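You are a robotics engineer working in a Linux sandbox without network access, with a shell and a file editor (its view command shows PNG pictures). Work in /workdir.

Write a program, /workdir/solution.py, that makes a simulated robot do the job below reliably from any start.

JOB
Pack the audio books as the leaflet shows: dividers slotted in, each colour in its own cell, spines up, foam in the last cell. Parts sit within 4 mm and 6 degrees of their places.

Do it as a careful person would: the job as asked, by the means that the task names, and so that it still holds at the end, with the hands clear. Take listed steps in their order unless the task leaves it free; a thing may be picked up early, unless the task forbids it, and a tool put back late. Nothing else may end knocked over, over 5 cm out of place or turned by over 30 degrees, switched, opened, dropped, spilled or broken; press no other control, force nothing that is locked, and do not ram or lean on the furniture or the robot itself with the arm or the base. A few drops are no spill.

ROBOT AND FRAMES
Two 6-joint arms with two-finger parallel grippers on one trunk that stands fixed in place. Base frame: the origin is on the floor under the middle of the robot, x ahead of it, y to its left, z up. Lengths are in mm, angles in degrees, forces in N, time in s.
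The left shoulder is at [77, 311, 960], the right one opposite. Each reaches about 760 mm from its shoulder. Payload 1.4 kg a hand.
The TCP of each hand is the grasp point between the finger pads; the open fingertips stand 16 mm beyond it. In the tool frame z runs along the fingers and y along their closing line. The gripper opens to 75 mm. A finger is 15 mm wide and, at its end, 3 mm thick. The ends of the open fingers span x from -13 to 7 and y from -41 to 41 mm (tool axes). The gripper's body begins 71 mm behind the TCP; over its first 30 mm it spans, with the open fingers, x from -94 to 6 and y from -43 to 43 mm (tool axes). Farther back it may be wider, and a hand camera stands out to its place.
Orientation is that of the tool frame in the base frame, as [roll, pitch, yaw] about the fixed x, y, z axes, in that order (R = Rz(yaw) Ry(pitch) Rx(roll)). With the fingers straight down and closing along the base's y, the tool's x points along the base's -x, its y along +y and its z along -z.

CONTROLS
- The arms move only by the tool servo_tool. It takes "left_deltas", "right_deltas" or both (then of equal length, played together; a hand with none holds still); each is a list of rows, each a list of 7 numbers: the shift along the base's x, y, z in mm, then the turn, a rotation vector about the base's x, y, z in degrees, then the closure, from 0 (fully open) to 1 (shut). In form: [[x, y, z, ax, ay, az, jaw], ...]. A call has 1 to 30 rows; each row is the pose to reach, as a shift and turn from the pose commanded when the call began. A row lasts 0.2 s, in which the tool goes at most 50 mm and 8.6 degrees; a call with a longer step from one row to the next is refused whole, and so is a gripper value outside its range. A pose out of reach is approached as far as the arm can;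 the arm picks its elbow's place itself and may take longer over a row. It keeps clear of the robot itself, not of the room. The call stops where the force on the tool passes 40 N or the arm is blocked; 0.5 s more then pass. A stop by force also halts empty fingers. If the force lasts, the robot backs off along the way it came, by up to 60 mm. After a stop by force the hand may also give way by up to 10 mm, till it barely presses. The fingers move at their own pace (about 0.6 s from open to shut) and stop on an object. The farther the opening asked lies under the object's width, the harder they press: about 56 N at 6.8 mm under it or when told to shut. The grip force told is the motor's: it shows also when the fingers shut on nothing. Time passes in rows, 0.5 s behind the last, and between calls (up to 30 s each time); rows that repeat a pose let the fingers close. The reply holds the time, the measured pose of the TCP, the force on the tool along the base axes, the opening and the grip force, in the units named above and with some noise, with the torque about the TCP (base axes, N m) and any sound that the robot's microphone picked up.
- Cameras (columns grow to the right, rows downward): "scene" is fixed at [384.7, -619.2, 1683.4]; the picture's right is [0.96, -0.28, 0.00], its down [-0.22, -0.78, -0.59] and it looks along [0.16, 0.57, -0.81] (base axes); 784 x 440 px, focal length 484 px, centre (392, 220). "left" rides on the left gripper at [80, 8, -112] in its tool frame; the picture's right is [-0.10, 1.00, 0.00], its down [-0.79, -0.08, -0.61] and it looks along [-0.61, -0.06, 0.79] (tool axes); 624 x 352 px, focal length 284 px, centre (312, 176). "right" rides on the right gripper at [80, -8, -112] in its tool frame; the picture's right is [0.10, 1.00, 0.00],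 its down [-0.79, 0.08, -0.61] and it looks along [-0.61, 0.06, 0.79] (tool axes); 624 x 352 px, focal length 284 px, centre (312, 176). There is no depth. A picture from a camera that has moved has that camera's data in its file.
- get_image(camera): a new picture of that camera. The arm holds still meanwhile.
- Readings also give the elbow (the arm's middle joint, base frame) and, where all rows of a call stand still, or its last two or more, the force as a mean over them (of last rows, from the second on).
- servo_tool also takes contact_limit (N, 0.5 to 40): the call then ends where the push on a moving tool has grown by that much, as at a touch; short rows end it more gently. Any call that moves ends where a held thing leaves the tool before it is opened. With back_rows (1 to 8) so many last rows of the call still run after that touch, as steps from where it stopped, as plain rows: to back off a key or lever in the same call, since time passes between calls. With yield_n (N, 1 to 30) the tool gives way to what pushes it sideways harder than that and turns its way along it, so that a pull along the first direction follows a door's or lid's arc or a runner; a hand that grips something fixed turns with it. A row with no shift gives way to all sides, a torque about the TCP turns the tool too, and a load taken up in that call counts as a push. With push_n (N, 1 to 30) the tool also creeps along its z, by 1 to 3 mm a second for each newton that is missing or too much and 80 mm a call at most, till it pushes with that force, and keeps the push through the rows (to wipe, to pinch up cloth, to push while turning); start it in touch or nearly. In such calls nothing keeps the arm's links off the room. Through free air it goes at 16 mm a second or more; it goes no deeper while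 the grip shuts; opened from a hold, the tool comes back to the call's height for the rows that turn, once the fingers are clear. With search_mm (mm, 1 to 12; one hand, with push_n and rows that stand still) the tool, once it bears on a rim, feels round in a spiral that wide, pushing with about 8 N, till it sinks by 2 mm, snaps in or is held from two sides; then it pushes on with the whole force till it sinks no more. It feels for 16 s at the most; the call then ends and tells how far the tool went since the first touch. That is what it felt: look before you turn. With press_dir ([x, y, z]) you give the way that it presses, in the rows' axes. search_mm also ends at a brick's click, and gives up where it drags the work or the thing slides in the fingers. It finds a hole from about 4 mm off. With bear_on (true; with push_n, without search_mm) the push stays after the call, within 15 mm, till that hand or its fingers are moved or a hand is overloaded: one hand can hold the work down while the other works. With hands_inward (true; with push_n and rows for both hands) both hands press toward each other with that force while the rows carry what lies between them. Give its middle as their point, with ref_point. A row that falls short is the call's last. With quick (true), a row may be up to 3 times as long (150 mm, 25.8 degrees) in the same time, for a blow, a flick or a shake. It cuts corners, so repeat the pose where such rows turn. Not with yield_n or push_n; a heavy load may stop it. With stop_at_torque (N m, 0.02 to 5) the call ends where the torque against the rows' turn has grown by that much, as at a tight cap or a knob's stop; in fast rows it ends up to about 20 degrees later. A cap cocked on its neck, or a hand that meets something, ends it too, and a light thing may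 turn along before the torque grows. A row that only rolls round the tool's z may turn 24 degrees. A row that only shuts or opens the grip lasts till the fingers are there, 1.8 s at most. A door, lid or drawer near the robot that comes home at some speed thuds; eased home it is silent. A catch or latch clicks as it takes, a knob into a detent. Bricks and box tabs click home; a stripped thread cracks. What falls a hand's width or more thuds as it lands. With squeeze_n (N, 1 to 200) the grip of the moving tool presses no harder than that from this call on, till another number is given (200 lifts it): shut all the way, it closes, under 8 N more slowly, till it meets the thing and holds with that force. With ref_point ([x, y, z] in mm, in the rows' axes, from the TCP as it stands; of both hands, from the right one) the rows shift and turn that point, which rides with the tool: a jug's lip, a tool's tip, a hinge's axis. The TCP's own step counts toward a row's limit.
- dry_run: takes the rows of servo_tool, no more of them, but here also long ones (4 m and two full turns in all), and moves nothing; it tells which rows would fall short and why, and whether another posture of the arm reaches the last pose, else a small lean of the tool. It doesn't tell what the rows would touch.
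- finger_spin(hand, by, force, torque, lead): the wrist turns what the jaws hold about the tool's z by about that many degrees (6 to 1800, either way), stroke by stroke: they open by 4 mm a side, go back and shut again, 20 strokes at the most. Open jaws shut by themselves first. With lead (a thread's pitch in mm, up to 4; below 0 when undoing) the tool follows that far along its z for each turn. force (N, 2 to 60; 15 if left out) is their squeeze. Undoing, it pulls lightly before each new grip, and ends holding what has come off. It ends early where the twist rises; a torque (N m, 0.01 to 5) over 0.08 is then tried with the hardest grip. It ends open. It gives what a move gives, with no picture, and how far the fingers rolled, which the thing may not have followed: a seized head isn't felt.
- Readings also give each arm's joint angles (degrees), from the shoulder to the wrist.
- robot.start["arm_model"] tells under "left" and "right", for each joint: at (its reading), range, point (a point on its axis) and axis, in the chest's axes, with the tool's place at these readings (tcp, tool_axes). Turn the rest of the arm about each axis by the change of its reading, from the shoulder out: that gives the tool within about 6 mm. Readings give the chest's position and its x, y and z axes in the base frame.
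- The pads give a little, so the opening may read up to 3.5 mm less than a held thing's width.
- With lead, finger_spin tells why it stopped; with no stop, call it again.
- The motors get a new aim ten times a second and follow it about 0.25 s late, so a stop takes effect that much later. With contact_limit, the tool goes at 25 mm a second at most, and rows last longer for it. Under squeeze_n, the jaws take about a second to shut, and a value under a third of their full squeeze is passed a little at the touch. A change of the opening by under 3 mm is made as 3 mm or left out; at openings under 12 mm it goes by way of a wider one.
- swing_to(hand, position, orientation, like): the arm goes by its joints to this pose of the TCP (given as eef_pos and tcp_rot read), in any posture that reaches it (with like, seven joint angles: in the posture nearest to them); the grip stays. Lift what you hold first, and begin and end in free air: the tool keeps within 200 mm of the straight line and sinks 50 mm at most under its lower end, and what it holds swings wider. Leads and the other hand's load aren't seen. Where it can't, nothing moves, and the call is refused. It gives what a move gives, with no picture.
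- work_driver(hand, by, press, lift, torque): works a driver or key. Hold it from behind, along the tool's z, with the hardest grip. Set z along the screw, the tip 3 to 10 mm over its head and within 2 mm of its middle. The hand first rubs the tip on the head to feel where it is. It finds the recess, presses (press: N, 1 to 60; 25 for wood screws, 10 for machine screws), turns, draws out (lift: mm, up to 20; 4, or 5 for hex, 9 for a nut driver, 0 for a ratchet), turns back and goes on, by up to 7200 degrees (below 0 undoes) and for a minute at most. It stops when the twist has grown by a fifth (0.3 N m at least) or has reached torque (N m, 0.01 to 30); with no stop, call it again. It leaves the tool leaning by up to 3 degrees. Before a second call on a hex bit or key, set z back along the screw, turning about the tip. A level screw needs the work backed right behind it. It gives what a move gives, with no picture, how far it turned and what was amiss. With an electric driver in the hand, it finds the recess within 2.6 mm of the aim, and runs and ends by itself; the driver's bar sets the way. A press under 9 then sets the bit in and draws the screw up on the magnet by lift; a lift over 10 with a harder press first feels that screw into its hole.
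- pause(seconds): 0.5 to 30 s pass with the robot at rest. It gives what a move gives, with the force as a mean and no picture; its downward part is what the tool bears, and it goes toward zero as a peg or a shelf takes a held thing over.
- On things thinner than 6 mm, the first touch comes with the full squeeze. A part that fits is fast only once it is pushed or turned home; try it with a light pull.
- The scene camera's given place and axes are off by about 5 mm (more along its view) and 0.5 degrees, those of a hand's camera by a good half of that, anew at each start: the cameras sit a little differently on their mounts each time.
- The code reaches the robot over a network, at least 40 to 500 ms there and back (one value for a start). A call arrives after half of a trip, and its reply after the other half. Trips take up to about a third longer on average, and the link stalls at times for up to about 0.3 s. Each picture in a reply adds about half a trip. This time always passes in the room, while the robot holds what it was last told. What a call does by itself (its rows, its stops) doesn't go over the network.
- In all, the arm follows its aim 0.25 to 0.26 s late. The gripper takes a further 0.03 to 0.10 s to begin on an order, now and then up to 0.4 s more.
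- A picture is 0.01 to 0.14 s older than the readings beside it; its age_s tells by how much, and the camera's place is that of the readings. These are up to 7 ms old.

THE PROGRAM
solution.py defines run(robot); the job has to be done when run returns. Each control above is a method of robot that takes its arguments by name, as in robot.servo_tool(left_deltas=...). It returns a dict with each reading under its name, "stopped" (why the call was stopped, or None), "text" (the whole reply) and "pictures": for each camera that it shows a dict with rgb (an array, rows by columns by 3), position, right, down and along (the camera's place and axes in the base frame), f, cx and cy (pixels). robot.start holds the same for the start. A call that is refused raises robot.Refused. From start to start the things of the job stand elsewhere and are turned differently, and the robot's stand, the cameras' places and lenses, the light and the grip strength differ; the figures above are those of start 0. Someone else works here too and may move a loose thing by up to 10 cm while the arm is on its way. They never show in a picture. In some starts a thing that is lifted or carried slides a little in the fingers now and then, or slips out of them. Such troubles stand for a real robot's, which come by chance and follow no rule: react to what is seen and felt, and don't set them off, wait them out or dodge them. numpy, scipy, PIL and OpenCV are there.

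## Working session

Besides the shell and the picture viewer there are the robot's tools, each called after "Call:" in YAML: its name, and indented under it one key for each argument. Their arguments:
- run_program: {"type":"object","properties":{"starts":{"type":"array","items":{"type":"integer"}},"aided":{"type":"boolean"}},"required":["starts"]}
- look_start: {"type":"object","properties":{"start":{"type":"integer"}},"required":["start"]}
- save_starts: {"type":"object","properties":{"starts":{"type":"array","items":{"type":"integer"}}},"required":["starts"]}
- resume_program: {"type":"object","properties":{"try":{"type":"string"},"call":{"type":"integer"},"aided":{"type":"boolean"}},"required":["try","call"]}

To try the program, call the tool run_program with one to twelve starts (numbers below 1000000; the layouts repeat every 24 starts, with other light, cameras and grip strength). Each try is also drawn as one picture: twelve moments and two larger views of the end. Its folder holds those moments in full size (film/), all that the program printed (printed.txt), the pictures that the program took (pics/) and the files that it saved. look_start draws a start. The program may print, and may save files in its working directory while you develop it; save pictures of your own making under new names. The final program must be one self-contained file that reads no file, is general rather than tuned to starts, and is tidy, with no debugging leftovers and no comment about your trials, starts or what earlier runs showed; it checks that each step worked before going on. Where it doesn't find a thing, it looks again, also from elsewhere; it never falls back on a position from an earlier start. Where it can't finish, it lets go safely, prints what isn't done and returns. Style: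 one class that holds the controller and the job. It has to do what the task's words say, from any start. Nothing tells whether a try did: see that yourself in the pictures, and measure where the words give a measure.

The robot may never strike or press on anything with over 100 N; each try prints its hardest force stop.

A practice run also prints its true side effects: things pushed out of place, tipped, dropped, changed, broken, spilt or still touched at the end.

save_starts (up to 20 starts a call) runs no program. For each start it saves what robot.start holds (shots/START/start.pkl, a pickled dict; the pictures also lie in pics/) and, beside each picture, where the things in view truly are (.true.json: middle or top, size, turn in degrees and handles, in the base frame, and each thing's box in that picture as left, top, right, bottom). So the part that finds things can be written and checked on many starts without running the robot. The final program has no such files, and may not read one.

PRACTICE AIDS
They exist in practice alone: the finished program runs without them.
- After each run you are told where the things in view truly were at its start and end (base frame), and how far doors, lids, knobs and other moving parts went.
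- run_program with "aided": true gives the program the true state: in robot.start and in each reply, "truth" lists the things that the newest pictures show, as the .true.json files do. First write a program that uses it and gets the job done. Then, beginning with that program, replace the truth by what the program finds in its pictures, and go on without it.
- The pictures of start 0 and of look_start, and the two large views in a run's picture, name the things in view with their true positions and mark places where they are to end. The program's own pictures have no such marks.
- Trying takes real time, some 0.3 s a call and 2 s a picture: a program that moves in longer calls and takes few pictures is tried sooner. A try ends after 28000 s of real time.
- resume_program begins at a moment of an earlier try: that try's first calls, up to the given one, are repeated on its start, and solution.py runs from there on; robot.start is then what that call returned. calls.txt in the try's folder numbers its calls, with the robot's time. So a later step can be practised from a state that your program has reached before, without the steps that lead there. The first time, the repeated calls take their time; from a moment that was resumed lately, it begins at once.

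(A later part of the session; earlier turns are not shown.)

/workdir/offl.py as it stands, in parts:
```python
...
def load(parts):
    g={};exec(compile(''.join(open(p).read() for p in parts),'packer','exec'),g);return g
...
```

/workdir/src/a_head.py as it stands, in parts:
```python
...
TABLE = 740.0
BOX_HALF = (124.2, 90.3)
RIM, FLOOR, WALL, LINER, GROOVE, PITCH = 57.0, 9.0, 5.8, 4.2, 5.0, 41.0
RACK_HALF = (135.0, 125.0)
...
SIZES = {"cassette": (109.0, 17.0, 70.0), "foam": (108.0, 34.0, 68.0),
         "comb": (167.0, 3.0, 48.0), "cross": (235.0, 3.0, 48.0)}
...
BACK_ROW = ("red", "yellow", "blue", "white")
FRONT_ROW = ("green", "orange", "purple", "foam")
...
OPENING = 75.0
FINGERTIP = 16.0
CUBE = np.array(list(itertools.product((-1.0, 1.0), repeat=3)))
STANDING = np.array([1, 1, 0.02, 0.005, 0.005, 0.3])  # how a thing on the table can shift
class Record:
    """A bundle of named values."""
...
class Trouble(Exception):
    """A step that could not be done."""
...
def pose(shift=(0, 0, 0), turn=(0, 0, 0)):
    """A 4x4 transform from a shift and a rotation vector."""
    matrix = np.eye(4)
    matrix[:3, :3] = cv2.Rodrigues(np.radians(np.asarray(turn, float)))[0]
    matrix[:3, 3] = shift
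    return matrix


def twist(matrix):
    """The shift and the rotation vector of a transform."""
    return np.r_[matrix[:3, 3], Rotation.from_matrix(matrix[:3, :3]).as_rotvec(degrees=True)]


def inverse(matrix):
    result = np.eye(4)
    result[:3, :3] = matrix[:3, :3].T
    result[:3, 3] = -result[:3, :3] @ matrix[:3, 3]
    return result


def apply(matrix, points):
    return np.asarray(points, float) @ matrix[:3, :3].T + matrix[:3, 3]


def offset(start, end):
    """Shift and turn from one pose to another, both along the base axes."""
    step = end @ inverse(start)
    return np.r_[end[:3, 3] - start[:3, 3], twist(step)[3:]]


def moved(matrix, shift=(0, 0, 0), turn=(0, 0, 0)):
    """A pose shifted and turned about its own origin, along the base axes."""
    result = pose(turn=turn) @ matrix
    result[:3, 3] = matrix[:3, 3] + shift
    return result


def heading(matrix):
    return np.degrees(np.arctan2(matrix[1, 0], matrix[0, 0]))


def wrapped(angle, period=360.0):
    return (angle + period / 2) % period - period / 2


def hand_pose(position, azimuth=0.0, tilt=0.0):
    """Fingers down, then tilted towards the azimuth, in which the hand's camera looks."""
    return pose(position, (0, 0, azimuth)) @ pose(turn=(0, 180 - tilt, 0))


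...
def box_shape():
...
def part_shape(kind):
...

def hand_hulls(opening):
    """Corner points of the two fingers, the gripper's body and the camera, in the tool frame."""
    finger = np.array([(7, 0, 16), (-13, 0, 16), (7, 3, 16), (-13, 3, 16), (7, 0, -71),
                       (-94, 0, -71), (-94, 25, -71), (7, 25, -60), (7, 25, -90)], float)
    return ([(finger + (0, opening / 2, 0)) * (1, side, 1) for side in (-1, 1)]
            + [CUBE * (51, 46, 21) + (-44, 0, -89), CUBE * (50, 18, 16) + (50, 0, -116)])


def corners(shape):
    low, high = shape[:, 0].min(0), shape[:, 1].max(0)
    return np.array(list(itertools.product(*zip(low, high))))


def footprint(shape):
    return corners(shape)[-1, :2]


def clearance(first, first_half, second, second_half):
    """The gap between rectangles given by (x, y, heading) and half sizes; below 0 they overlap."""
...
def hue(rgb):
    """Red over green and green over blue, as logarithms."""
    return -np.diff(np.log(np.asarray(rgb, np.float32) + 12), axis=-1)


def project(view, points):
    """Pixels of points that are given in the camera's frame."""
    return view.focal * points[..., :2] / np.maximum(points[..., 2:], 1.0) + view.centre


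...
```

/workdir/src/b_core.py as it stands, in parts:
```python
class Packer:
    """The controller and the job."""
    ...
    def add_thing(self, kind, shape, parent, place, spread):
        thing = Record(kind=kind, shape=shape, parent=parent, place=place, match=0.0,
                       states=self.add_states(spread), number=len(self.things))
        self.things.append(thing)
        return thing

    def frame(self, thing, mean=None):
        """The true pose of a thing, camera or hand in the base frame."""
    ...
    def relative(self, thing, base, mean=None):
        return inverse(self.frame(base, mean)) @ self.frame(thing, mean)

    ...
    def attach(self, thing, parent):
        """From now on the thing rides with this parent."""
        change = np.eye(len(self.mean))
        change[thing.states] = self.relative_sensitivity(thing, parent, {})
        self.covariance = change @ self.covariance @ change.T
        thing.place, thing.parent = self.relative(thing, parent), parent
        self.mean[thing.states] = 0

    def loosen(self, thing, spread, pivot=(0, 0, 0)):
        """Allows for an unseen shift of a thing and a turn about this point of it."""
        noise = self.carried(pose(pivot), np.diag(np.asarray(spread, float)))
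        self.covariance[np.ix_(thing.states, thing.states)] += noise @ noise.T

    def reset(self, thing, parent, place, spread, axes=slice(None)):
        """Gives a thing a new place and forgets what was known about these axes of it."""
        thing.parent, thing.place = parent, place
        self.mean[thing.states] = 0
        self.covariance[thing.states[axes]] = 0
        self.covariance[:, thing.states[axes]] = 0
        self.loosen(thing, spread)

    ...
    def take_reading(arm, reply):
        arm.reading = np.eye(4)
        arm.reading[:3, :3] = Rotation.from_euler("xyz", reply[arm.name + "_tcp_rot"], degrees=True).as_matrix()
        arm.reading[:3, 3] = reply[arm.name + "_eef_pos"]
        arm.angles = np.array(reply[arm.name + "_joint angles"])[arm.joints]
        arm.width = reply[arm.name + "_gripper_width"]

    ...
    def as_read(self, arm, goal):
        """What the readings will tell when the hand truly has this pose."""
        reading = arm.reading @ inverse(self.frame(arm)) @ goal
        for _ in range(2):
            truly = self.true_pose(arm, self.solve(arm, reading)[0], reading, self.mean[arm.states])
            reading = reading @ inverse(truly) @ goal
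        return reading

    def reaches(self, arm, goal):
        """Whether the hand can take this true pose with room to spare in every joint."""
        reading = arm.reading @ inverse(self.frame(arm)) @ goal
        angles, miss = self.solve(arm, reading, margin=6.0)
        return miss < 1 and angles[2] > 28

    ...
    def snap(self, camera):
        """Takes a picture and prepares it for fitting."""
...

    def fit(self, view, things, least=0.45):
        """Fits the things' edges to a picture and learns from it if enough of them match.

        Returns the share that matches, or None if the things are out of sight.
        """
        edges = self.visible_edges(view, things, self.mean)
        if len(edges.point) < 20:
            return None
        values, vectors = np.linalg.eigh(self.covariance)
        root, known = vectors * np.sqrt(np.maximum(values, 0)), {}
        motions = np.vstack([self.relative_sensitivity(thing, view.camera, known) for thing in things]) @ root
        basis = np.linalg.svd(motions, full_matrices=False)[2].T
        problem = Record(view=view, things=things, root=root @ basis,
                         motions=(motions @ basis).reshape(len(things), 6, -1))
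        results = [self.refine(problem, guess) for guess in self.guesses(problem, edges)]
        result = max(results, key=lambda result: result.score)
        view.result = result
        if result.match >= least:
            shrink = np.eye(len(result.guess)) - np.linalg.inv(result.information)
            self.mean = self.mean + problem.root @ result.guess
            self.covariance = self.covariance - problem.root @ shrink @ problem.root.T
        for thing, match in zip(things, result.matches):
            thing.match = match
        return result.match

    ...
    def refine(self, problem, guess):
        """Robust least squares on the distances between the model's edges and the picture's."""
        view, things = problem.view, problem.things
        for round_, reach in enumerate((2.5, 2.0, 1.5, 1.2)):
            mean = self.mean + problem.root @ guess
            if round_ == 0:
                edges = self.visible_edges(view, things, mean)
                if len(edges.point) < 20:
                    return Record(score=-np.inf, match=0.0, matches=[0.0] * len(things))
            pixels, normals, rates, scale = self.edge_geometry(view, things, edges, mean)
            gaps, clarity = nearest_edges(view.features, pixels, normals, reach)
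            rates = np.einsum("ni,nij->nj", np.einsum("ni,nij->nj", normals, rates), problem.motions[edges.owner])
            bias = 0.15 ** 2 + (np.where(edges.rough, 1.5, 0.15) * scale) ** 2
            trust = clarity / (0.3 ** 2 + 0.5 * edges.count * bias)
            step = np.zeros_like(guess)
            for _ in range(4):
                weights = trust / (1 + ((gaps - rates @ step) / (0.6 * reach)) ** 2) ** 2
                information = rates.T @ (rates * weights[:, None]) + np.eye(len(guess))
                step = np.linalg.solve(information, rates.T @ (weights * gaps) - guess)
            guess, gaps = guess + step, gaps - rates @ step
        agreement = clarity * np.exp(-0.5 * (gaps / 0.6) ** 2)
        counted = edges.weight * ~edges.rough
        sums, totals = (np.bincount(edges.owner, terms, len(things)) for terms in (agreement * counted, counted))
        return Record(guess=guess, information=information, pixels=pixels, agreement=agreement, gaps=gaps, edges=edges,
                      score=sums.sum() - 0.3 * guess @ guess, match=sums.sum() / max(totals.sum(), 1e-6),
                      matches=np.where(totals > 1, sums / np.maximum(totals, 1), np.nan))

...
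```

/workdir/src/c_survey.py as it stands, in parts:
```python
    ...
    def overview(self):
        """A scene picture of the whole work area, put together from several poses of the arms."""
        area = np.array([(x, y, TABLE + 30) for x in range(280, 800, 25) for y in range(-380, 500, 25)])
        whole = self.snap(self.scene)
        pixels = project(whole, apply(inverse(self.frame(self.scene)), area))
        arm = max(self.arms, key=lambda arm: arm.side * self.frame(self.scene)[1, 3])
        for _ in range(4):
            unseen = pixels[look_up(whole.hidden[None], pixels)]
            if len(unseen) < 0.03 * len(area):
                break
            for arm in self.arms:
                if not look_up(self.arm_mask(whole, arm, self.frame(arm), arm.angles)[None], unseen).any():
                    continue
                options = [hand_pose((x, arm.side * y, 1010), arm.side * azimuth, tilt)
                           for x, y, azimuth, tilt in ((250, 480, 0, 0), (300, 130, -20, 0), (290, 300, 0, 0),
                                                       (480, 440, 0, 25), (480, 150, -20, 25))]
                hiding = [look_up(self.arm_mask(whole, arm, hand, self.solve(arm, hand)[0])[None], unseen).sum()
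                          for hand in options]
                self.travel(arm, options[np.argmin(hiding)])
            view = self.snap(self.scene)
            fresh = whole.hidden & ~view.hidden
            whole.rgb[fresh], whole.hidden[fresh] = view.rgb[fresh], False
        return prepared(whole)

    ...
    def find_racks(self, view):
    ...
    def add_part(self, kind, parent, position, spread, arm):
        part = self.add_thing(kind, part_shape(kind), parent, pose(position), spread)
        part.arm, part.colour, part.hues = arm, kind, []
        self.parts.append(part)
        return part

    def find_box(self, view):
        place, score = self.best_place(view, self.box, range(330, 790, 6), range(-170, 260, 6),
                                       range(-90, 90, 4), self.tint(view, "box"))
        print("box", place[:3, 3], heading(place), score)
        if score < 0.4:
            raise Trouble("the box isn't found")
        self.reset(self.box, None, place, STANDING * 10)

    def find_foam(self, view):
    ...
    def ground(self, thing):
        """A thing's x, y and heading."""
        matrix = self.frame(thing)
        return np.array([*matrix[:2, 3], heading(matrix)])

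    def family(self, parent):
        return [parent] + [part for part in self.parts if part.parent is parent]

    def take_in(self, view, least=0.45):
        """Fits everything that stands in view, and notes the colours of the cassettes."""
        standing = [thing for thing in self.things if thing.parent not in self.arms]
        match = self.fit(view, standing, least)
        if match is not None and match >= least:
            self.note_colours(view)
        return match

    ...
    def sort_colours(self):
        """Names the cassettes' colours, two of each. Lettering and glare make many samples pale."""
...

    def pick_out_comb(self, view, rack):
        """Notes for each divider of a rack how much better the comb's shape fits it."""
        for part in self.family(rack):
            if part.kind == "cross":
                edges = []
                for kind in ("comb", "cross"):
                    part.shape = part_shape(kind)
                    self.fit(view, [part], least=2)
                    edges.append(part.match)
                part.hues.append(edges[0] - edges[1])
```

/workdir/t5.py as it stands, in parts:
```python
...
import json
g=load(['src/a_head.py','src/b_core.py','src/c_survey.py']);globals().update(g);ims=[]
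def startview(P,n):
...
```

View /workdir/v/s24.png

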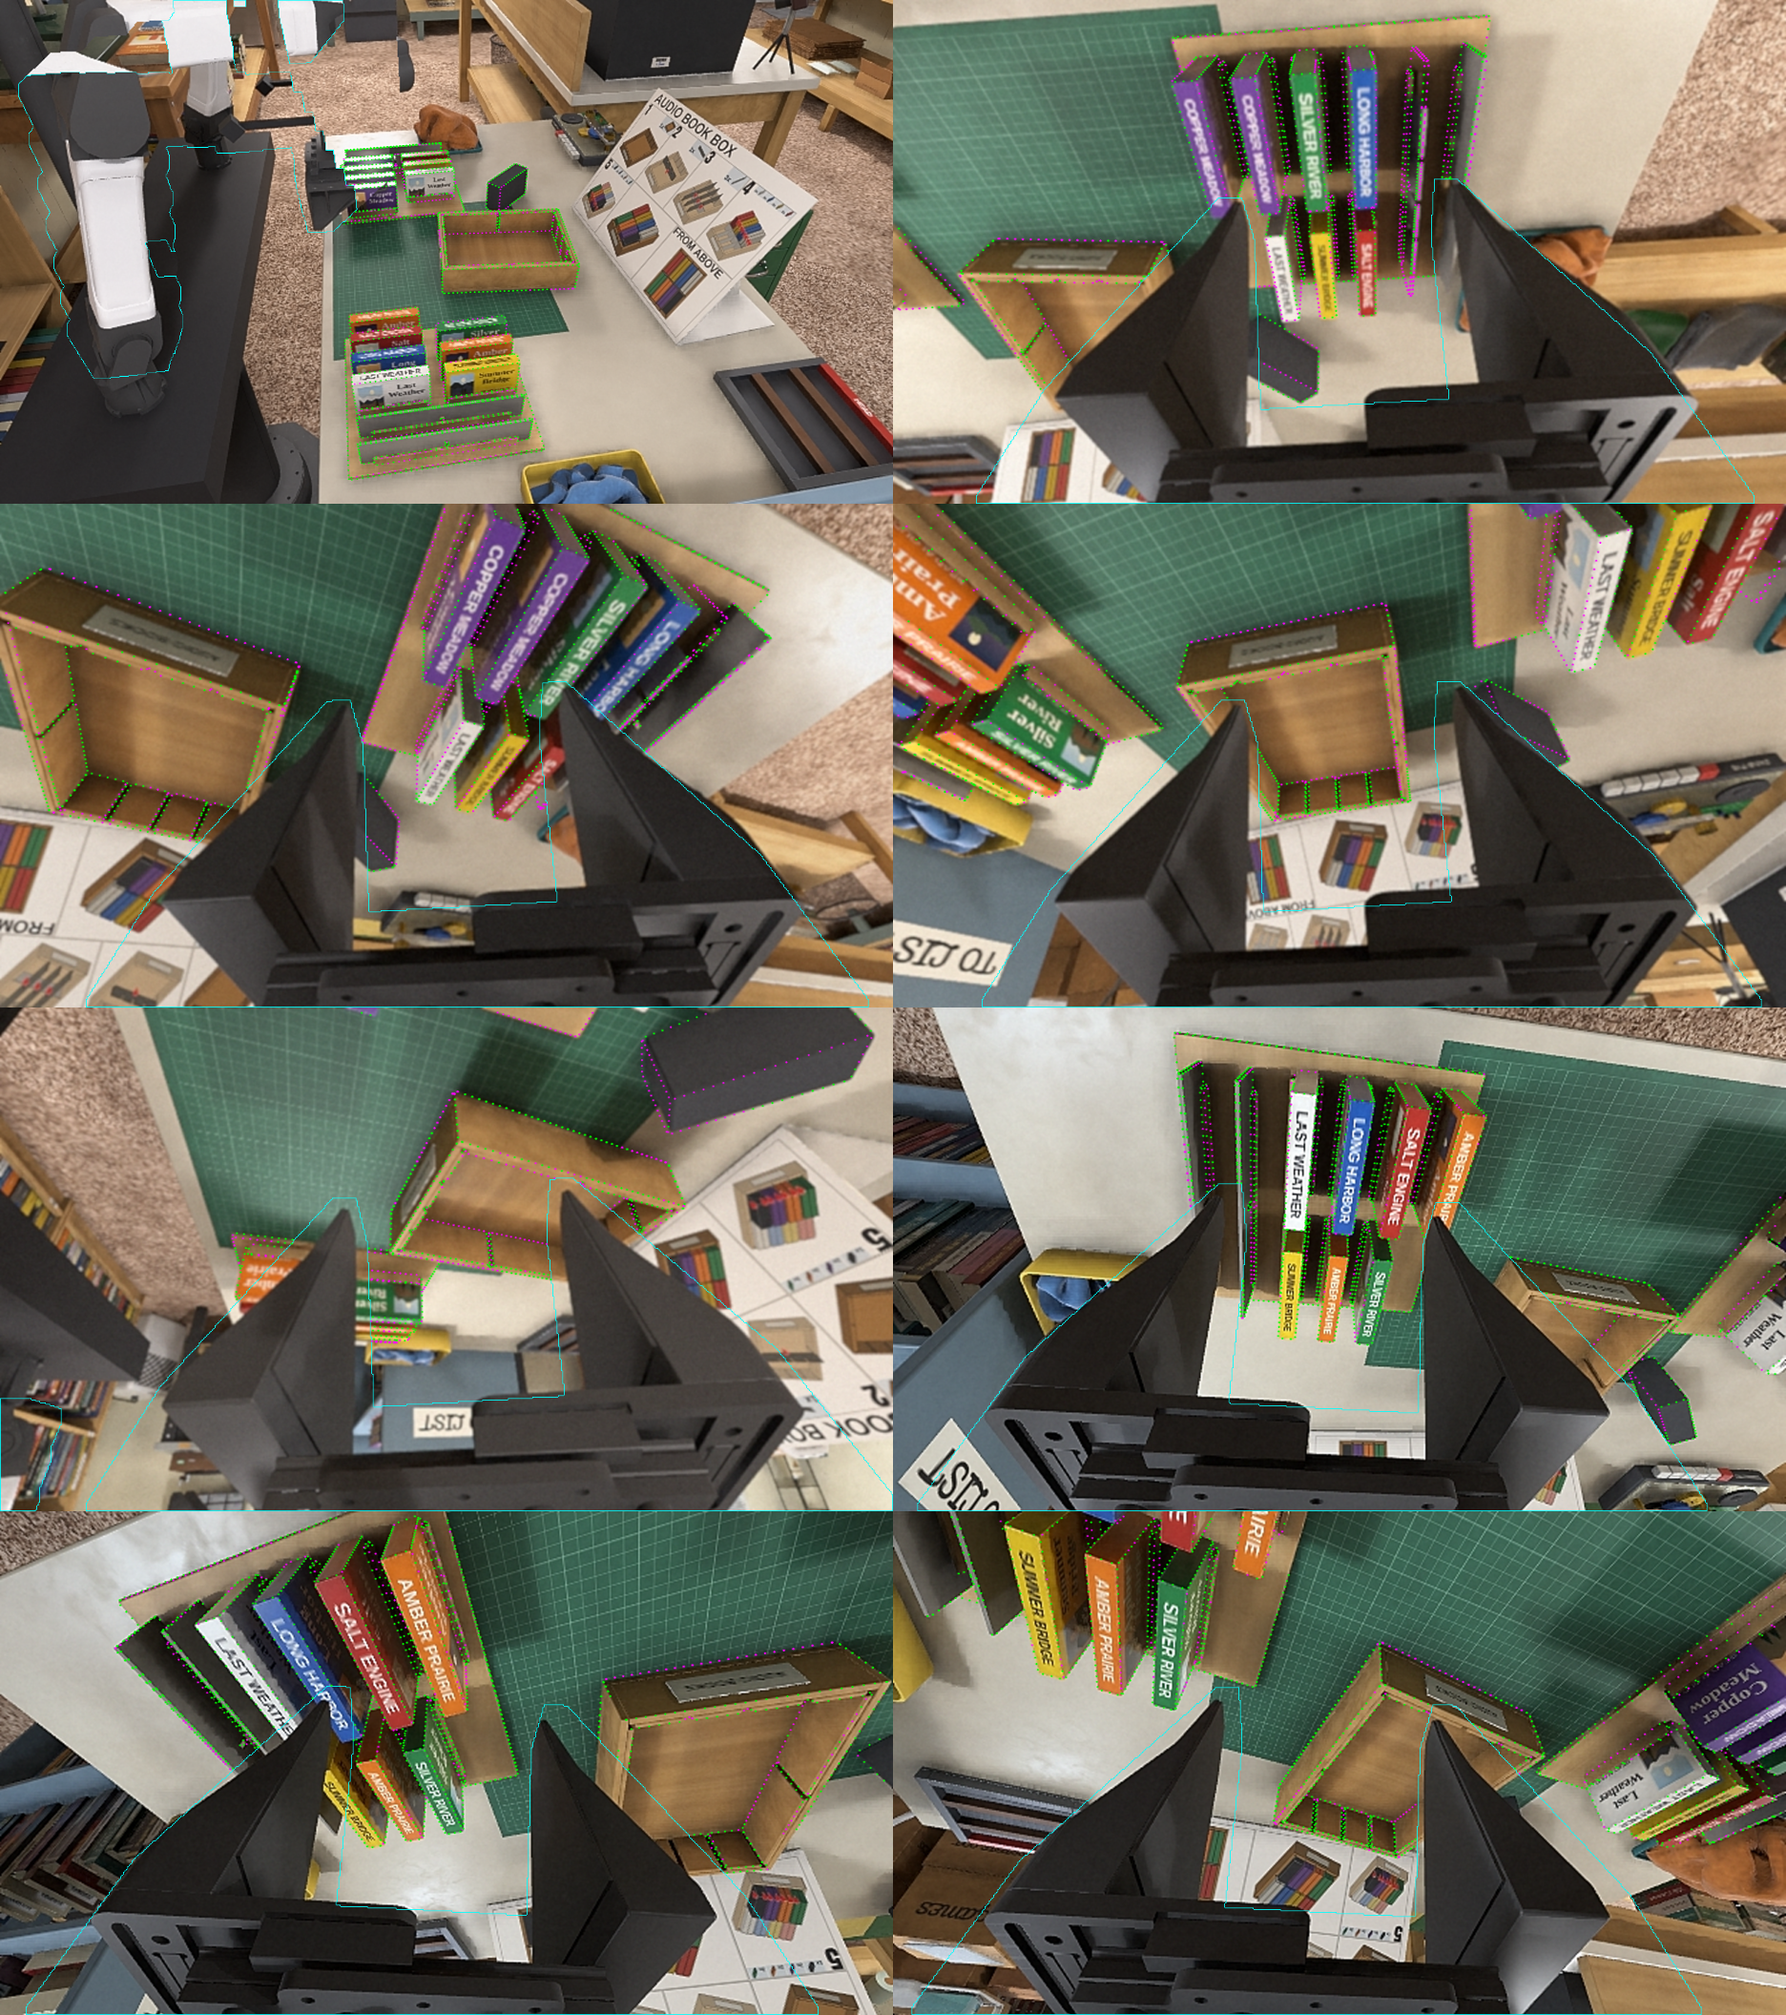

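```bash
cd /workdir && python3 - <<'EOF'
import pickle
for run in('005_start12','005_start8'):
    d=pickle.load(open(f'runs/{run}/log.pkl','rb'));seen=set()
    for m in d['moves']:
        for l in m[3]['text'].split('\n'):
            if not l.startswith(('clock','left_','right_','chest')) and 'allow a turn' not in l and l[:30] not in seen: seen.add(l[:30]);print(l[:300])
    print([(rr[c+'_gripper_width']) for c,r,rr in d['log'] if c=='left'][-6:])
EOF
cd src && cat > d_move.py <<'EOF'
    # ------------------------------------------------------------ moving

    def drive(self, arm, aims, pace=40.0, **options):
        """Runs through commanded poses in straight lines. Returns False if the run ended early."""
        rows, last = [], arm.command
        for aim in aims:
            step = offset(last, aim).reshape(2, 3)
            count = int(np.max(np.linalg.norm(step, axis=1) / (pace, min(7.5, pace / 2)))) + 1
            rows += [moved(last, *step * k / count) for k in range(1, count + 1)]
            last = aim
        rows.append(last)
        for first in range(0, len(rows), 30):
            deltas = [[*offset(arm.command, row), 1 - arm.opening / OPENING] for row in rows[first:first + 30]]
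            reply = self.robot.servo_tool(**{arm.name + "_deltas": np.round(deltas, 3).tolist()}, **options)
            for each in self.arms:
                self.take_reading(each, reply)
            arm.command = rows[first:first + 30][-1]
            if reply["stopped"] or "as far as" in reply["text"]:
                arm.command = arm.reading
                return False
        return True

    def set_jaws(self, arm, opening, **options):
        arm.opening = opening
        self.drive(arm, [arm.command], **options)

    def travel(self, arm, goal, opening=None):
        """Goes to a true pose: up to a safe height, across, and down."""
        if opening is not None:
            arm.opening = opening
        start, end = arm.command, self.as_read(arm, goal)
        shift = end[:3, 3] - start[:3, 3]
        aims = [end]
        if np.linalg.norm(shift[:2]) > 25:
            rise = self.headroom(arm, self.frame(arm)), self.headroom(arm, goal)
            aims = [moved(aim, (0, 0, up)) for aim, up in zip((start, end), rise) if up > 0] + aims
        return self.drive(arm, aims)

    def headroom(self, arm, hand):
        """How far this pose has to be raised for the hand and its load to pass over everything."""
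        points = [np.vstack(hand_hulls(arm.opening))]
        points += [apply(self.relative(part, arm), corners(part.shape)) for part in self.family(arm)[1:]]
        return CRUISE - apply(hand, np.vstack(points))[:, 2].min()

    def aim_for(self, arm, goal):
        """The command that should bring the hand down to this true pose."""
        return moved(self.as_read(arm, goal), *-arm.lag.reshape(2, 3))

    def settle(self, arm, goal, tolerance=np.inf, point=(0, 0, 0), tries=8):
        """Comes down to a pose till a point of the hand is over its place.

        The joints stick and slip. Coming from the same side each time makes their lag repeat.
        """
        target, lags = self.as_read(arm, goal), []
        aside = np.cross((0, 0, 1), target[:3, 3] - arm.pivots[0])
        aside *= 7 / np.linalg.norm(aside)
        for _ in range(tries):
            aim = moved(target, *-arm.lag.reshape(2, 3))
            swing = moved(aim, aside + (0, 0, 24)) @ pose(turn=(1.2, 1.2, 1.2))
            if not self.drive(arm, [swing, moved(aim, (0, 0, 14)), aim], pace=8):
                return False
            lags.append(offset(aim, arm.reading))
            arm.lag = np.mean(lags[-3:], axis=0)
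            miss = apply(arm.reading, point) - apply(target, point)
            if np.linalg.norm(miss[:2]) < tolerance and abs(miss[2]) < 2.5 + tolerance:
                return True
        return False

    def creep(self, arm, goal, tolerance, point=(0, 0, 0), tries=4, pace=5.0):
        """Goes to a pose and takes up the lag step by step. Returns what is left at a point of the hand."""
        target = self.as_read(arm, goal)
        for _ in range(tries):
            step = offset(arm.reading, target)
            self.drive(arm, [moved(arm.command, step[:3], step[3:])], pace)
            miss = apply(arm.reading, point) - apply(target, point)
            if np.all(np.abs(miss) < tolerance):
                break
        return miss

    def shift(self, arm, step, pace=5.0):
        return self.drive(arm, [moved(arm.command, step)], pace)

    def can_run(self, arm, goals):
        """Asks the robot whether the hand can pass through these true poses."""
        correction = arm.reading @ inverse(self.frame(arm))
        deltas = [[*offset(arm.command, correction @ goal), 1 - arm.opening / OPENING] for goal in goals]
        return "short" not in self.robot.dry_run(**{arm.name + "_deltas": np.round(deltas, 2).tolist()})["text"]

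    def room_for(self, hand, opening, ignored):
        """The least distance from a hand at this pose to the table and to the things not ignored."""
        hulls = hand_hulls(opening)
        points = apply(hand, np.vstack([np.linspace(hull[a], hull[b], 5) for hull in hulls
                                        for a, b in itertools.combinations(range(len(hull)), 2)]))
        room = points[:, 2].min() - TABLE
        for thing in self.things:
            if thing not in ignored and thing.parent not in self.arms:
                local = apply(inverse(self.frame(thing)), points)[:, None]
                room = min(room, np.maximum(thing.shape[:, 0] - local, local - thing.shape[:, 1]).max(2).min())
        return room

    def other(self, arm):
        return self.arms[arm is self.arms[0]]

    def stand_by(self, arm):
        """Takes a hand to the side of the box, from where its camera watches the other one work."""
        x, y, _ = self.ground(self.box)
        post = hand_pose((x - 10, y + arm.side * 235, TABLE + 250), -arm.side * 85, 32)
        if np.abs(offset(self.frame(arm), post)).max() > 25:
            self.travel(arm, post, OPENING)

    def park(self, arm):
        self.travel(arm, hand_pose((270, arm.side * 440, 1000)), OPENING)

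EOF
cat > e_job.py <<'EOF'
    # ------------------------------------------------------------ the survey

    def survey(self):
        """Finds everything in the scene picture, then lets each hand learn its errors on it."""
        view = self.overview()
        self.find_racks(view)
        self.box = self.add_thing("box", box_shape(), None, pose(), np.zeros(6))
        self.find_box(view)
        self.foam = self.add_part("foam", None, (0, 0, 0), np.zeros(6), None)
        self.find_foam(view)
        self.take_in(view, least=0.3)
        votes = {part: 0.0 for part in self.parts if part.kind == "cross"}
        for arm, rack in zip(self.arms, self.racks):
            self.park(self.other(arm))
            x, y, _ = self.ground(rack)
            seen = 0
            for ahead, inward, height, azimuth, tilt in ((-115, 0, 250, 0, 0), (-90, 120, 200, -25, 8),
                                                         (-40, 190, 220, 15, 15), (0, 60, 210, 60, 20)):
                self.travel(arm, hand_pose((x + ahead, y - arm.side * inward, TABLE + height),
                                           -arm.side * azimuth, tilt), OPENING)
                view = self.snap(arm.camera)
                if self.take_in(view) >= 0.4:
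                    seen += 1
                    for part in votes:
                        votes[part] += self.comb_evidence(view, part) if part.parent is rack else 0
            if seen < 2:
                raise Trouble(f"the {arm.name} hand's camera doesn't recognise the table")
        print(list(votes.values()))
        comb = max(votes, key=votes.get)
        comb.kind, comb.colour, comb.shape = "comb", "comb", part_shape("comb")
        self.sort_colours()

    # ------------------------------------------------------------ bringing the box within reach

    def work_place(self):
        """Between the racks, as near the robot and its middle as the room there allows."""
        left, right = (self.ground(rack) for rack in self.racks)
        spare = RACK_HALF[1] + BOX_HALF[1] + 18
        return np.array([max((left[0] + right[0]) / 2 - 35, 410), np.clip(0, right[1] + spare, left[1] - spare), 0])

    def box_route(self, goal, obstacles):
        """A way for the box past the obstacles that takes it no farther out. Returns it and its least gap."""
        start = self.ground(self.box)
        start[2] = wrapped(start[2], 180)
        shares = np.sort(self.random.uniform(size=(4000, 2, 1)), axis=1)
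        bends = start + shares * (goal - start) + self.random.normal(size=(4000, 2, 3)) * (35, 30, 15) * np.linspace(0, 1.3, 4000)[:, None, None]
        nodes = np.concatenate([np.broadcast_to(start, (4000, 1, 3)), bends, np.broadcast_to(goal, (4000, 1, 3))], axis=1)
        ways = np.concatenate([np.linspace(nodes[:, k], nodes[:, k + 1], 8, endpoint=False, axis=1) for k in range(3)]
                              + [nodes[:, 3:]], axis=1)
        gaps = np.min([clearance(ways, BOX_HALF, self.ground(thing), footprint(thing.shape)) for thing in obstacles], axis=0)
        turn = np.radians(ways[..., 2])
        extent = np.abs(np.cos(turn)) * BOX_HALF[0] + np.abs(np.sin(turn)) * BOX_HALF[1]
        far, near = ways[..., 0] + extent, ways[..., 0] - extent
        beyond = np.maximum(far - np.maximum(far[:, :1], far[:, -1:] + 40), np.minimum(near[:, :1], near[:, -1:]) - near)
        lengths = np.linalg.norm(np.diff(ways, axis=1) * (1, 1, 2), axis=2)
        cost = np.sum((np.maximum(30 - gaps, 0) ** 2 / 50 + np.maximum(beyond, 0) ** 2 / 10 + 1)[:, 1:] * lengths, axis=1)
        best = cost.argmin()
        run = np.r_[0, np.cumsum(lengths[best])]
        marks = np.linspace(0, run[-1], int(run[-1] / 35) + 2)
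        return np.transpose([np.interp(marks, run, column) for column in ways[best].T]), gaps[best, 1:].min()

    def wall_grip(self, poses):
        """The hand and its grip on a wall with which the box gets farthest along these poses."""
        middle = np.array(BOX_HALF) - (WALL + LINER) / 2
        spots = [(x, side * middle[1], 0) for x in (-75, -25, 25, 75) for side in (-1, 1)]
        spots += [(side * middle[0], y, 90) for y in (-58, -20, 20, 58) for side in (-1, 1)]
        options = []
        for arm, (x, y, way), back in itertools.product(self.arms, spots, (0, 180)):
            for tilt in (10, 20, 30, 38, 45):
                grip = hand_pose((x, y, RIM - 24 + finger_drop(tilt)), way + back, tilt)
                if not self.reaches(arm, moved(poses[0] @ grip, (0, 0, 55))):
                    continue
                steps = len(list(itertools.takewhile(
                    lambda place: self.reaches(arm, moved(place @ grip, (0, 0, 25))), poses)))
                options.append((steps - tilt / 60 - np.hypot(x, y) / 100, steps, arm, grip))
        for _, steps, arm, grip in sorted(options, key=lambda option: -option[0])[:40]:
            hands = [place @ grip for place in poses[:steps]]
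            if (steps > 1 and min(self.room_for(hand, 44, [self.box]) for hand in hands[::2] + hands[-1:]) > 6
                    and self.can_run(arm, [moved(hands[0], (0, 0, 55))] + hands + [moved(hands[-1], (0, 0, 55))])):
                return arm, grip, steps
        raise Trouble("no wall of the box can be gripped")

    def bring_box(self):
        goal = self.work_place()
        for _ in range(6):
            place = self.frame(self.box)
            if abs(heading(place)) > 90:
                self.reset(self.box, None, place @ pose(turn=(0, 0, 180)), STANDING)
            if np.all(np.abs(self.ground(self.box) - goal) < (9, 9, 3)):
                return
            route, gap = self.box_route(goal, self.racks + [self.foam])
            print("route", gap, route.round().tolist())
            poses = [pose((x, y, TABLE), (0, 0, yaw)) for x, y, yaw in route]
            arm, grip, steps = self.wall_grip(poses)
            print("wall grip", arm.name, twist(grip).round(), steps, len(poses))
            self.park(self.other(arm))
            self.slide_box(arm, grip, poses[:steps])
        raise Trouble("the box can't be brought within reach")

    def slide_box(self, arm, grip, poses):
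        self.travel(arm, moved(poses[0] @ grip, (0, 0, 55)), 44)
        self.take_in(self.snap(arm.camera))
        self.settle(arm, moved(self.frame(self.box) @ grip, (0, 0, 38)))
        self.creep(arm, self.frame(self.box) @ grip, (6, 6, 4))
        self.set_jaws(arm, 0, squeeze_n=200)
        if abs(arm.width - WALL - LINER) < 4:
            self.attach(self.box, arm)
            grip = inverse(self.box.place)
            for place in poses[1:]:
                self.creep(arm, place @ grip, 4, apply(self.box.place, (0, 0, 0)), 1 if place is not poses[-1] else 5, pace=10)
            x, y, yaw = self.ground(self.box)
            self.reset(self.box, None, pose((x, y, TABLE), (0, 0, yaw)), STANDING * 7)
            self.drive(arm, [moved(arm.command, offset(arm.command, arm.reading)[:3] * (0.6, 0.6, 0))])
        self.set_jaws(arm, 44)
        self.shift(arm, (0, 0, 60), pace=15)
        x, y, _ = self.ground(self.box)
        self.travel(arm, hand_pose((x - 90, y + arm.side * 40, TABLE + 215), -arm.side * 10, 12), OPENING)
        self.fit(self.snap(arm.camera), [self.box])

    def label_is_near(self):
        """Whether the grey label is on the wall that faces the robot."""
        arm = self.arms[0]
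        self.stand_by(self.other(arm))
        x, y, yaw = self.ground(self.box)
        self.travel(arm, hand_pose((x - 120, y + 20, TABLE + 170), yaw, 8), OPENING)
        view = self.snap(arm.camera)
        self.fit(view, [self.box])
        shades = []
        for ys in (np.linspace(-35, 35, 15), np.r_[-80:-58:3, 58:80:3]):
            points = [(-BOX_HALF[0], y, z) for y in ys for z in range(26, 40, 3)]
            column, row = np.rint(project(view, apply(self.relative(self.box, arm.camera), points))).astype(int).T
            shades.append(np.median(hue(view.rgb[row, column]).sum(1)))
        print("label", shades)
        return shades[0] < shades[1] - 0.25

    # ------------------------------------------------------------ taking parts

    def choose_grip(self, arm, part, goal):
        """The most upright grip, in the part's frame, with which the hand reaches both ends of the way."""
        length, _, height = SIZES[part.kind]
        spots = {"comb": ((-62, 8), (-62, 15), (-62, 25)),
                 "cross": ((-68, 8), (-68, 15), (-72, 22), (-78, 30))}.get(
                     part.kind, ((0, 5), (-5, 12), (-12, 18), (-20, 24), (-28, 29), (-34, 33), (-38, 38)))
        for along, tilt in spots:
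            grip = hand_pose((along, 0, height - BITE + finger_drop(tilt)), 0, tilt)
            places = [self.frame(part), self.frame(self.box) @ goal]
            if all(self.reaches(arm, moved(place @ grip, (0, 0, CRUISE - place[2, 3]))) for place in places):
                return grip
        raise Trouble(f"the {part.colour} {part.kind} is out of reach")

    def pick(self, arm, part, grip):
        thickness = SIZES[part.kind][1]
        self.travel(arm, moved(self.frame(part) @ grip, (0, 0, 55)), thickness + 22)
        view = self.snap(arm.camera)
        self.loosen(part, (0.5, 0.3, 0.1, 0.3, 0.1, 0.2))
        self.fit(view, self.family(part.parent) if part.parent else [part])
        print("pick", part.colour, part.match)
        hand = self.frame(part) @ grip
        self.settle(arm, moved(hand, (0, 0, BITE + 10)), 2.0)
        print(self.creep(arm, hand, (3, 3, 2)))
        self.set_jaws(arm, 0, squeeze_n=12 if part.kind == "foam" else 200)
        if not thickness - 6 < arm.width < thickness + 3 or arm.width < 1:
            raise Trouble(f"missed {arm.width}")
        self.attach(part, arm)
        in_hand = inverse(part.place)
        tilt = np.degrees(np.arctan2(in_hand[0, 2], -in_hand[2, 2]))
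        self.reset(part, arm, inverse(hand_pose(in_hand[:3, 3] * (1, 0, 1), 0, tilt)),
                   (0.7, 0.25, 0.7, 0.3, 0.5, 0.2), axes=[1, 3, 5])
        self.shift(arm, (0, 0, 30), pace=10)

    # ------------------------------------------------------------ putting parts in

    def hand_for(self, part, place):
        """The hand's pose that brings the part it holds to this place in the box."""
        return self.frame(self.box) @ place @ self.relative(part.parent, part)

    def watch(self, part, both=True, slide=2.0):
        """Measures the box and the part in the hand from the side, and with the hand's own camera."""
        arm = part.parent
        self.loosen(part, np.array([1, 0.02, 1, 0.03, 0.8, 0.03]) * slide, self.relative(arm, part)[:3, 3])
        self.loosen(self.box, STANDING * 0.5)
        for camera in (self.other(arm).camera, arm.camera)[:1 + both]:
            view = self.snap(camera)
            self.fit(view, self.family(self.box), 0.35)
            self.fit(view, [part], 0.35)
        print("   in box", twist(self.relative(part, self.box)).round(1), "in hand", twist(self.relative(arm, part)).round(1))

    def lower_corners(self, part):
        """The near and the far end of a part's lower edge, in the box's frame."""
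        half = SIZES[part.kind][0] / 2
        return apply(self.relative(part, self.box), [(-half, 0, 0), (half, 0, 0)])

    def wiggle(self, arm, point, shift, turn, sink):
        """Circles and turns about a point of the hand, wider and wider, while sinking."""
        centre, aims = apply(arm.command, point), []
        for k in range(1, 25):
            size, angle = min(k / 16, (24 - k) / 4, 1), k * np.pi / 3
            step = (size * shift * np.cos(angle), size * shift * np.sin(angle), -sink * min(k / 8, 1))
            aims.append(pose(centre + step, (0, 0, size * turn * np.sin(k * np.pi / 2))) @ pose(-centre) @ arm.command)
        self.drive(arm, aims)

    def slot_in(self, arm, part, goal):
        """Sets the near corner of a divider into its groove, then the far one, and slides it down."""
        half = SIZES[part.kind][0] / 2
        slant = np.degrees(8.5 / half)

        def hand(height, slant, inward):
            return self.hand_for(part, goal @ pose((inward - half, 0, RIM - FLOOR + height), (0, -slant, 0))
                                 @ pose((half, 0, 0)))

        def corner(end):
            return apply(self.relative(part, arm), (end * half, 0, 0))

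        self.travel(arm, hand(25, slant, 1.2))
        for _ in range(6):
            self.settle(arm, hand(14, slant, 1.2))
            self.watch(part)
            print(" settled", self.settle(arm, hand(3.5, slant, 1.2), 0.5, corner(-1)), self.lower_corners(part).round(1).tolist())
            self.shift(arm, (0, 0, -11), pace=3)
            print(" lowered", self.lower_corners(part).round(1).tolist())
            if self.lower_corners(part)[0, 2] > RIM - 3:
                self.wiggle(arm, corner(-1), 5, 0, 2)
                print(" wiggled", self.lower_corners(part).round(1).tolist())
            self.watch(part, slide=0.7)
            print(" seen", self.lower_corners(part).round(1).tolist())
            if self.lower_corners(part)[0, 2] < RIM - 2.5:
                self.creep(arm, hand(-9, 0, -1.5), 1, tries=1, pace=2)
                print(" levelled", self.lower_corners(part).round(1).tolist())
                for _ in range(3):
                    self.watch(part, both=False)
                    print(" seen", self.lower_corners(part).round(1).tolist())
                    if self.lower_corners(part)[:, 2].max() < RIM - 3:
                        break
                    self.wiggle(arm, corner(-1), 1.5, 1.8, 1)
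                    self.creep(arm, hand(-9, 0, -1.5), 1, tries=1, pace=2)
                else:
                    self.shift(arm, (0, 0, 25))
                    continue
                for _ in range(4):
                    left = self.creep(arm, hand(FLOOR - RIM + 1, 0, 0), 2, tries=1)
                    print(" down", left, self.lower_corners(part).round(1).tolist())
                    if left[2] < 3:
                        break
                    self.wiggle(arm, corner(-1), 4, 1, 0)
                    if self.lower_corners(part)[0, 2] < FLOOR + 3:
                        break
                return
            self.shift(arm, (0, 0, 25))
        raise Trouble(f"the {part.kind} divider doesn't go into its grooves")

    def set_in(self, arm, part, goal, first):
        """Lowers a cassette or the foam into its cell. The first of a pair is set against the cell's side."""
        entry = goal @ pose((0, -np.sign(goal[1, 3] - part.cell[1]) * 5 * first, 0))
        beside = part.kind == "foam" or not first
        top = SIZES["cassette"][2] if beside else RIM - FLOOR
        release = BITE + 3 if beside else 2

        def hand(place, height):
            return self.hand_for(part, place @ pose((0, 0, height)))

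        bottom = self.relative(part, arm)[:3, 3]
        self.travel(arm, hand(entry, SIZES["cassette"][2] + 20))
        for _ in range(6):
            self.settle(arm, hand(entry, SIZES["cassette"][2] + 14))
            self.watch(part)
            print(" settled", self.settle(arm, hand(entry, top + 4), 0.8 if beside else 1.2, bottom), self.lower_corners(part).round(1).tolist())
            self.shift(arm, (0, 0, RIM - 13 - self.lower_corners(part)[:, 2].mean()), pace=4)
            print(" lowered", self.lower_corners(part).round(1).tolist())
            if self.lower_corners(part)[:, 2].max() > RIM - 5:
                self.wiggle(arm, bottom, 4, 1, 0)
                print(" wiggled", self.lower_corners(part).round(1).tolist())
            self.watch(part, both=False)
            if self.lower_corners(part)[:, 2].max() < RIM - 4:
                print(" down", self.creep(arm, hand(goal, release), (3, 0.8, 2) if first else (4, 4, 2), bottom), self.lower_corners(part).round(1).tolist())
                return
            self.shift(arm, (0, 0, 50))
        raise Trouble(f"the {part.colour} {part.kind} doesn't go into its cell")

    def let_go(self, arm, part, goal):
        self.set_jaws(arm, SIZES[part.kind][1] + 13)
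        self.reset(part, self.box, goal, (1.0, 0.8, 3, 1, 1.5, 0.4))
        self.shift(arm, (0, 0, 60), pace=12)
        self.loosen(self.box, STANDING * 0.5)
        for camera in (arm.camera, self.other(arm).camera):
            self.fit(self.snap(camera), self.family(self.box), 0.35)
        print("DONE", part.colour, part.match, twist(inverse(goal) @ self.relative(part, self.box)).round(1))

    def pack(self, part, goal, first=False):
        arm = part.arm or self.arms[0]
        self.stand_by(self.other(arm))
        self.pick(arm, part, self.choose_grip(arm, part, goal))
        if part.kind in ("comb", "cross"):
            self.slot_in(arm, part, goal)
        else:
            self.set_in(arm, part, goal, first)
        self.let_go(arm, part, goal)

    def do_job(self):
        self.survey()
        self.bring_box()
        way = 1 if self.label_is_near() else -1
        comb = next(part for part in self.parts if part.kind == "comb")
        self.pack(comb, pose((0, 0, FLOOR), (0, 0, -90 * comb.arm.side)))
        crosses = sorted((part for part in self.parts if part.kind == "cross"), key=lambda part: -self.frame(part)[1, 3])
        for part, y in zip(crosses, (PITCH, 0, -PITCH)):
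            self.pack(part, pose((0, y, FLOOR)))
        for row, x in ((BACK_ROW, 58), (FRONT_ROW, -58)):
            for colour, y in zip(row, (1.5, 0.5, -0.5, -1.5)):
                pair = [part for part in self.parts if part.colour == colour]
                for part, aside in zip(pair, (-10, 8.5) if len(pair) == 2 else (0,)):
                    part.cell = way * np.array([x, y * PITCH])
                    self.pack(part, pose((*part.cell + (0, way * aside), FLOOR)), first=aside < 0)

    def run(self):
        try:
            self.do_job()
        except Trouble as trouble:
            print("Not done:", trouble)
        for arm in self.arms:
            self.park(arm)


def run(robot):
    Packer(robot).run()
EOF
python3 - <<'EOF'
s=open('a_head.py').read()
s=s.replace("FINGERTIP = 16.0\n","BITE = 14.0  # how far the fingertips reach down a part\nCRUISE = TABLE + 98  # the lowest point of a hand or its load on the way\n")
s=s.replace('''def hand_hulls(''','''def finger_drop(tilt):
    """How far the lowest corner of a fingertip is below the TCP at this tilt."""
    return 16 * np.cos(np.radians(tilt)) + 7 * np.sin(np.radians(tilt))


def hand_hulls(''')
open('a_head.py','w').write(s)
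s=open('c_survey.py').read()
a=s.index('    def pick_out_comb')
s=s[:a]+'''    def comb_evidence(self, view, part):
        """How much better the comb's shape fits a divider than a cross divider's."""
        matches = []
        for kind in ("comb", "cross"):
            part.shape = part_shape(kind)
            matches.append(self.fit(view, [part], least=np.inf))
        return matches[0] - matches[1] if all(matches) else 0.0

'''
s=s.replace("def take_in(self, view, least=0.45)","def take_in(self, view, least=0.4)").replace("match is not None and match >= least","match >= least")
s=s.replace("        arm = max(self.arms, key=lambda arm: arm.side * self.frame(self.scene)[1, 3])\n","")
open('c_survey.py','w').write(s)
s=open('b_core.py').read()
s=s.replace("Returns the share that matches, or None if the things are out of sight.","Returns the share that matches; it is 0 if the things are out of sight.").replace("            return None\n","            return 0.0\n")
s=s.replace("bias = 0.15 ** 2 +","bias = (0.15 if view.camera.parent else 0.5) ** 2 +").replace("least=0.45","least=0.4")
open('b_core.py','w').write(s)
EOF
cat > z_dev.py <<'EOF'


# ---- dev hooks
import pickle,sys,types,time,os,traceback,gzip
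np.set_printoptions(precision=2,suppress=True,linewidth=200)
_m=types.ModuleType('packer_rec');sys.modules['packer_rec']=_m;_m.Record=Record;Record.__module__='packer_rec'
_n=[0,0];_snap=Packer.snap;_fit=Packer.fit
def _snap2(self,camera):
    v=_snap(self,camera);_n[0]+=1;v.id=_n[0];return v
def _fit2(self,view,things,*a,**k):
    _n[1]+=1;st={k_:v for k_,v in self.__dict__.items() if k_!='robot'}
    vv=Record(**{k_:v for k_,v in view.__dict__.items() if k_ in('camera','focal','centre','id')})
    if not hasattr(view,'saved'):
        view.saved=1;cv2.imwrite(f'view{view.id:03d}.png',np.dstack([view.rgb[...,::-1].astype(np.uint8),255-view.hidden.astype(np.uint8)]))
    with gzip.open(f'fit{_n[1]:03d}.pkl','wb',1) as f: pickle.dump((st,vv,things,a,k),f)
    t=time.process_time();view.result=None;m=_fit(self,view,things,*a,**k);r=view.result
    print(f'      fit {_n[1]} view {view.id} {view.camera.name} {things[0].kind}x{len(things)} m={m:.2f}',
          f'n={len(r.gaps)} z={np.linalg.norm(r.guess):.1f}' if r is not None and hasattr(r,'gaps') else '',f't={time.process_time()-t:.1f}')
    return m
Packer.snap=_snap2;Packer.fit=_fit2
class _Tap:
    def __init__(s,r): s.r=r;s.start=r.start;s.Refused=r.Refused;s.n=0
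    def __getattr__(s,name):
        def call(**k):
            rep=getattr(s.r,name)(**k);s.n+=1
            if name=='servo_tool':
                odd=[l for l in rep['text'].split('\n') if not l.startswith(('clock','left_','right_','chest')) and 'allow a turn' not in l]
                if odd or rep['stopped']: print('   !! call',s.n,rep['clock'],rep['stopped'],' | '.join(odd)[:300])
            return rep
        return call
def run(robot):
    with open('log.txt','w',buffering=1) as f:
        old=sys.stdout;sys.stdout=f
        try: Packer(_Tap(robot)).run()
        except Exception: traceback.print_exc(file=f)
        finally: sys.stdout=old
EOF
cd /workdir && cat > build.sh <<'EOF'
#!/bin/bash
cd /workdir; cat src/[a-y]_*.py > packer.py
if [ "$1" = final ]; then cp packer.py solution.py; else cat packer.py src/z_dev.py > solution.py; fi
python3 -c "import ast;ast.parse(open('solution.py').read())"; wc -l solution.py
EOF
chmod +x build.sh; ./build.sh
```

```text
left hand out of reach, approached as far as the arm can: row 4 (row 4: the arm would meet the robot's body; short by 12.0 mm and 4.0 degrees)
[75.0, 52.9, 34.0, 18.9, 4.0, 0.0]
[75.1, 53.0, 34.0, 19.0, 4.1, 0.0]
1295 solution.py
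```

Call:
run_program:
  starts: [24,32]

```text
start 24: the program ran to its end; ended at 912 s after 524 calls; force stops 0; side effects: none; picture: runs/008_start24/film.png
truly, at the start (base frame, mm): cassette box middle [622.0, 27.0, 768.0], turned -96.0 degrees; comb divider middle [445.0, 392.0, 770.0], turned 0.0 degrees; cross divider middle [445.0, 432.0, 770.0], turned 0.0 degrees; cross divider middle [445.0, -332.0, 770.0], turned 0.0 degrees; cross divider middle [445.0, -372.0, 770.0], turned 0.0 degrees; boxed cassette middle [379.0, -205.0, 781.0], turned -90.0 degrees; boxed cassette middle [511.0, 345.0, 781.0], turned -90.0 degrees; boxed cassette middle [511.0, -285.0, 781.0], turned -90.0 degrees; boxed cassette middle [511.0, 305.0, 781.0], turned -90.0 degrees; boxed cassette middle [379.0, -245.0, 781.0], turned -90.0 degrees; boxed cassette middle [379.0, 345.0, 781.0], turned -90.0 degrees; boxed cassette middle [379.0, -285.0, 781.0], turned -90.0 degrees; boxed cassette middle [511.0, 265.0, 781.0], turned -90.0 degrees; boxed cassette middle [379.0, 305.0, 781.0], turned -90.0 degrees; boxed cassette middle [511.0, -205.0, 781.0], turned -90.0 degrees; boxed cassette middle [379.0, -165.0, 781.0], turned -90.0 degrees
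truly, at the end (base frame, mm): cassette box middle [413.0, 7.0, 768.0], turned -90.0 degrees; comb divider middle [414.0, 7.0, 773.0], turned -90.0 degrees; cross divider middle [414.0, 6.0, 773.0], turned 0.0 degrees; cross divider middle [413.0, -35.0, 773.0], turned 0.0 degrees; boxed cassette middle [472.0, 76.0, 784.0], turned -90.0 degrees; boxed cassette middle [471.0, 58.0, 784.0], turned -90.0 degrees; boxed cassette middle [471.0, 36.0, 784.0], turned -90.0 degrees; boxed cassette middle [472.0, 17.0, 784.0], turned -90.0 degrees; boxed cassette middle [471.0, -6.0, 784.0], turned -91.0 degrees; boxed cassette middle [472.0, -24.0, 784.0], turned -90.0 degrees; boxed cassette middle [471.0, -45.0, 784.0], turned -90.0 degrees; boxed cassette middle [471.0, -64.0, 784.0], turned -90.0 degrees; boxed cassette middle [356.0, 59.0, 784.0], turned -91.0 degrees; boxed cassette middle [358.0, 77.0, 784.0], turned -91.0 degrees; boxed cassette middle [354.0, 17.0, 784.0], turned -91.0 degrees; boxed cassette middle [356.0, 39.0, 784.0], turned -91.0 degrees

start 32: the program ran to its end; ended at 785 s after 485 calls; force stops 0; side effects: none; picture: runs/008_start32/film.png
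truly, at the start (base frame, mm): cassette box middle [589.0, 17.0, 768.0], turned -97.0 degrees; comb divider middle [395.0, 392.0, 770.0], turned 0.0 degrees; cross divider middle [395.0, 432.0, 770.0], turned 0.0 degrees; cross divider middle [395.0, -332.0, 770.0], turned 0.0 degrees; cross divider middle [395.0, -372.0, 770.0], turned 0.0 degrees; boxed cassette middle [329.0, -205.0, 781.0], turned -90.0 degrees; boxed cassette middle [461.0, 345.0, 781.0], turned -90.0 degrees; boxed cassette middle [461.0, -285.0, 781.0], turned -90.0 degrees; boxed cassette middle [461.0, 305.0, 781.0], turned -90.0 degrees; boxed cassette middle [329.0, -245.0, 781.0], turned -90.0 degrees; boxed cassette middle [329.0, 345.0, 781.0], turned -90.0 degrees; boxed cassette middle [329.0, -285.0, 781.0], turned -90.0 degrees; boxed cassette middle [461.0, 265.0, 781.0], turned -90.0 degrees; boxed cassette middle [329.0, 305.0, 781.0], turned -90.0 degrees; boxed cassette middle [461.0, -205.0, 781.0], turned -90.0 degrees; boxed cassette middle [329.0, -165.0, 781.0], turned -90.0 degrees
truly, at the end (base frame, mm): cassette box middle [411.0, -4.0, 768.0], turned -90.0 degrees; comb divider middle [412.0, -5.0, 773.0], turned -90.0 degrees; cross divider middle [412.0, -46.0, 773.0], turned 0.0 degrees; boxed cassette middle [322.0, -206.0, 781.0], turned -90.0 degrees; boxed cassette middle [470.0, 61.0, 784.0], turned -90.0 degrees; boxed cassette middle [470.0, 23.0, 784.0], turned -90.0 degrees; boxed cassette middle [470.0, 6.0, 784.0], turned -90.0 degrees; boxed cassette middle [470.0, -19.0, 784.0], turned -90.0 degrees; boxed cassette middle [468.0, -37.0, 784.0], turned -90.0 degrees; boxed cassette middle [469.0, -58.0, 784.0], turned -90.0 degrees; boxed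 cassette middle [470.0, -76.0, 784.0], turned -90.0 degrees; boxed cassette middle [354.0, 48.0, 784.0], turned -90.0 degrees; boxed cassette middle [355.0, 65.0, 784.0], turned -90.0 degrees; boxed cassette middle [353.0, 7.0, 784.0], turned -90.0 degrees; boxed cassette middle [354.0, 24.0, 784.0], turned -90.0 degrees; boxed cassette middle [353.0, -32.0, 785.0], turned -90.0 degrees
```

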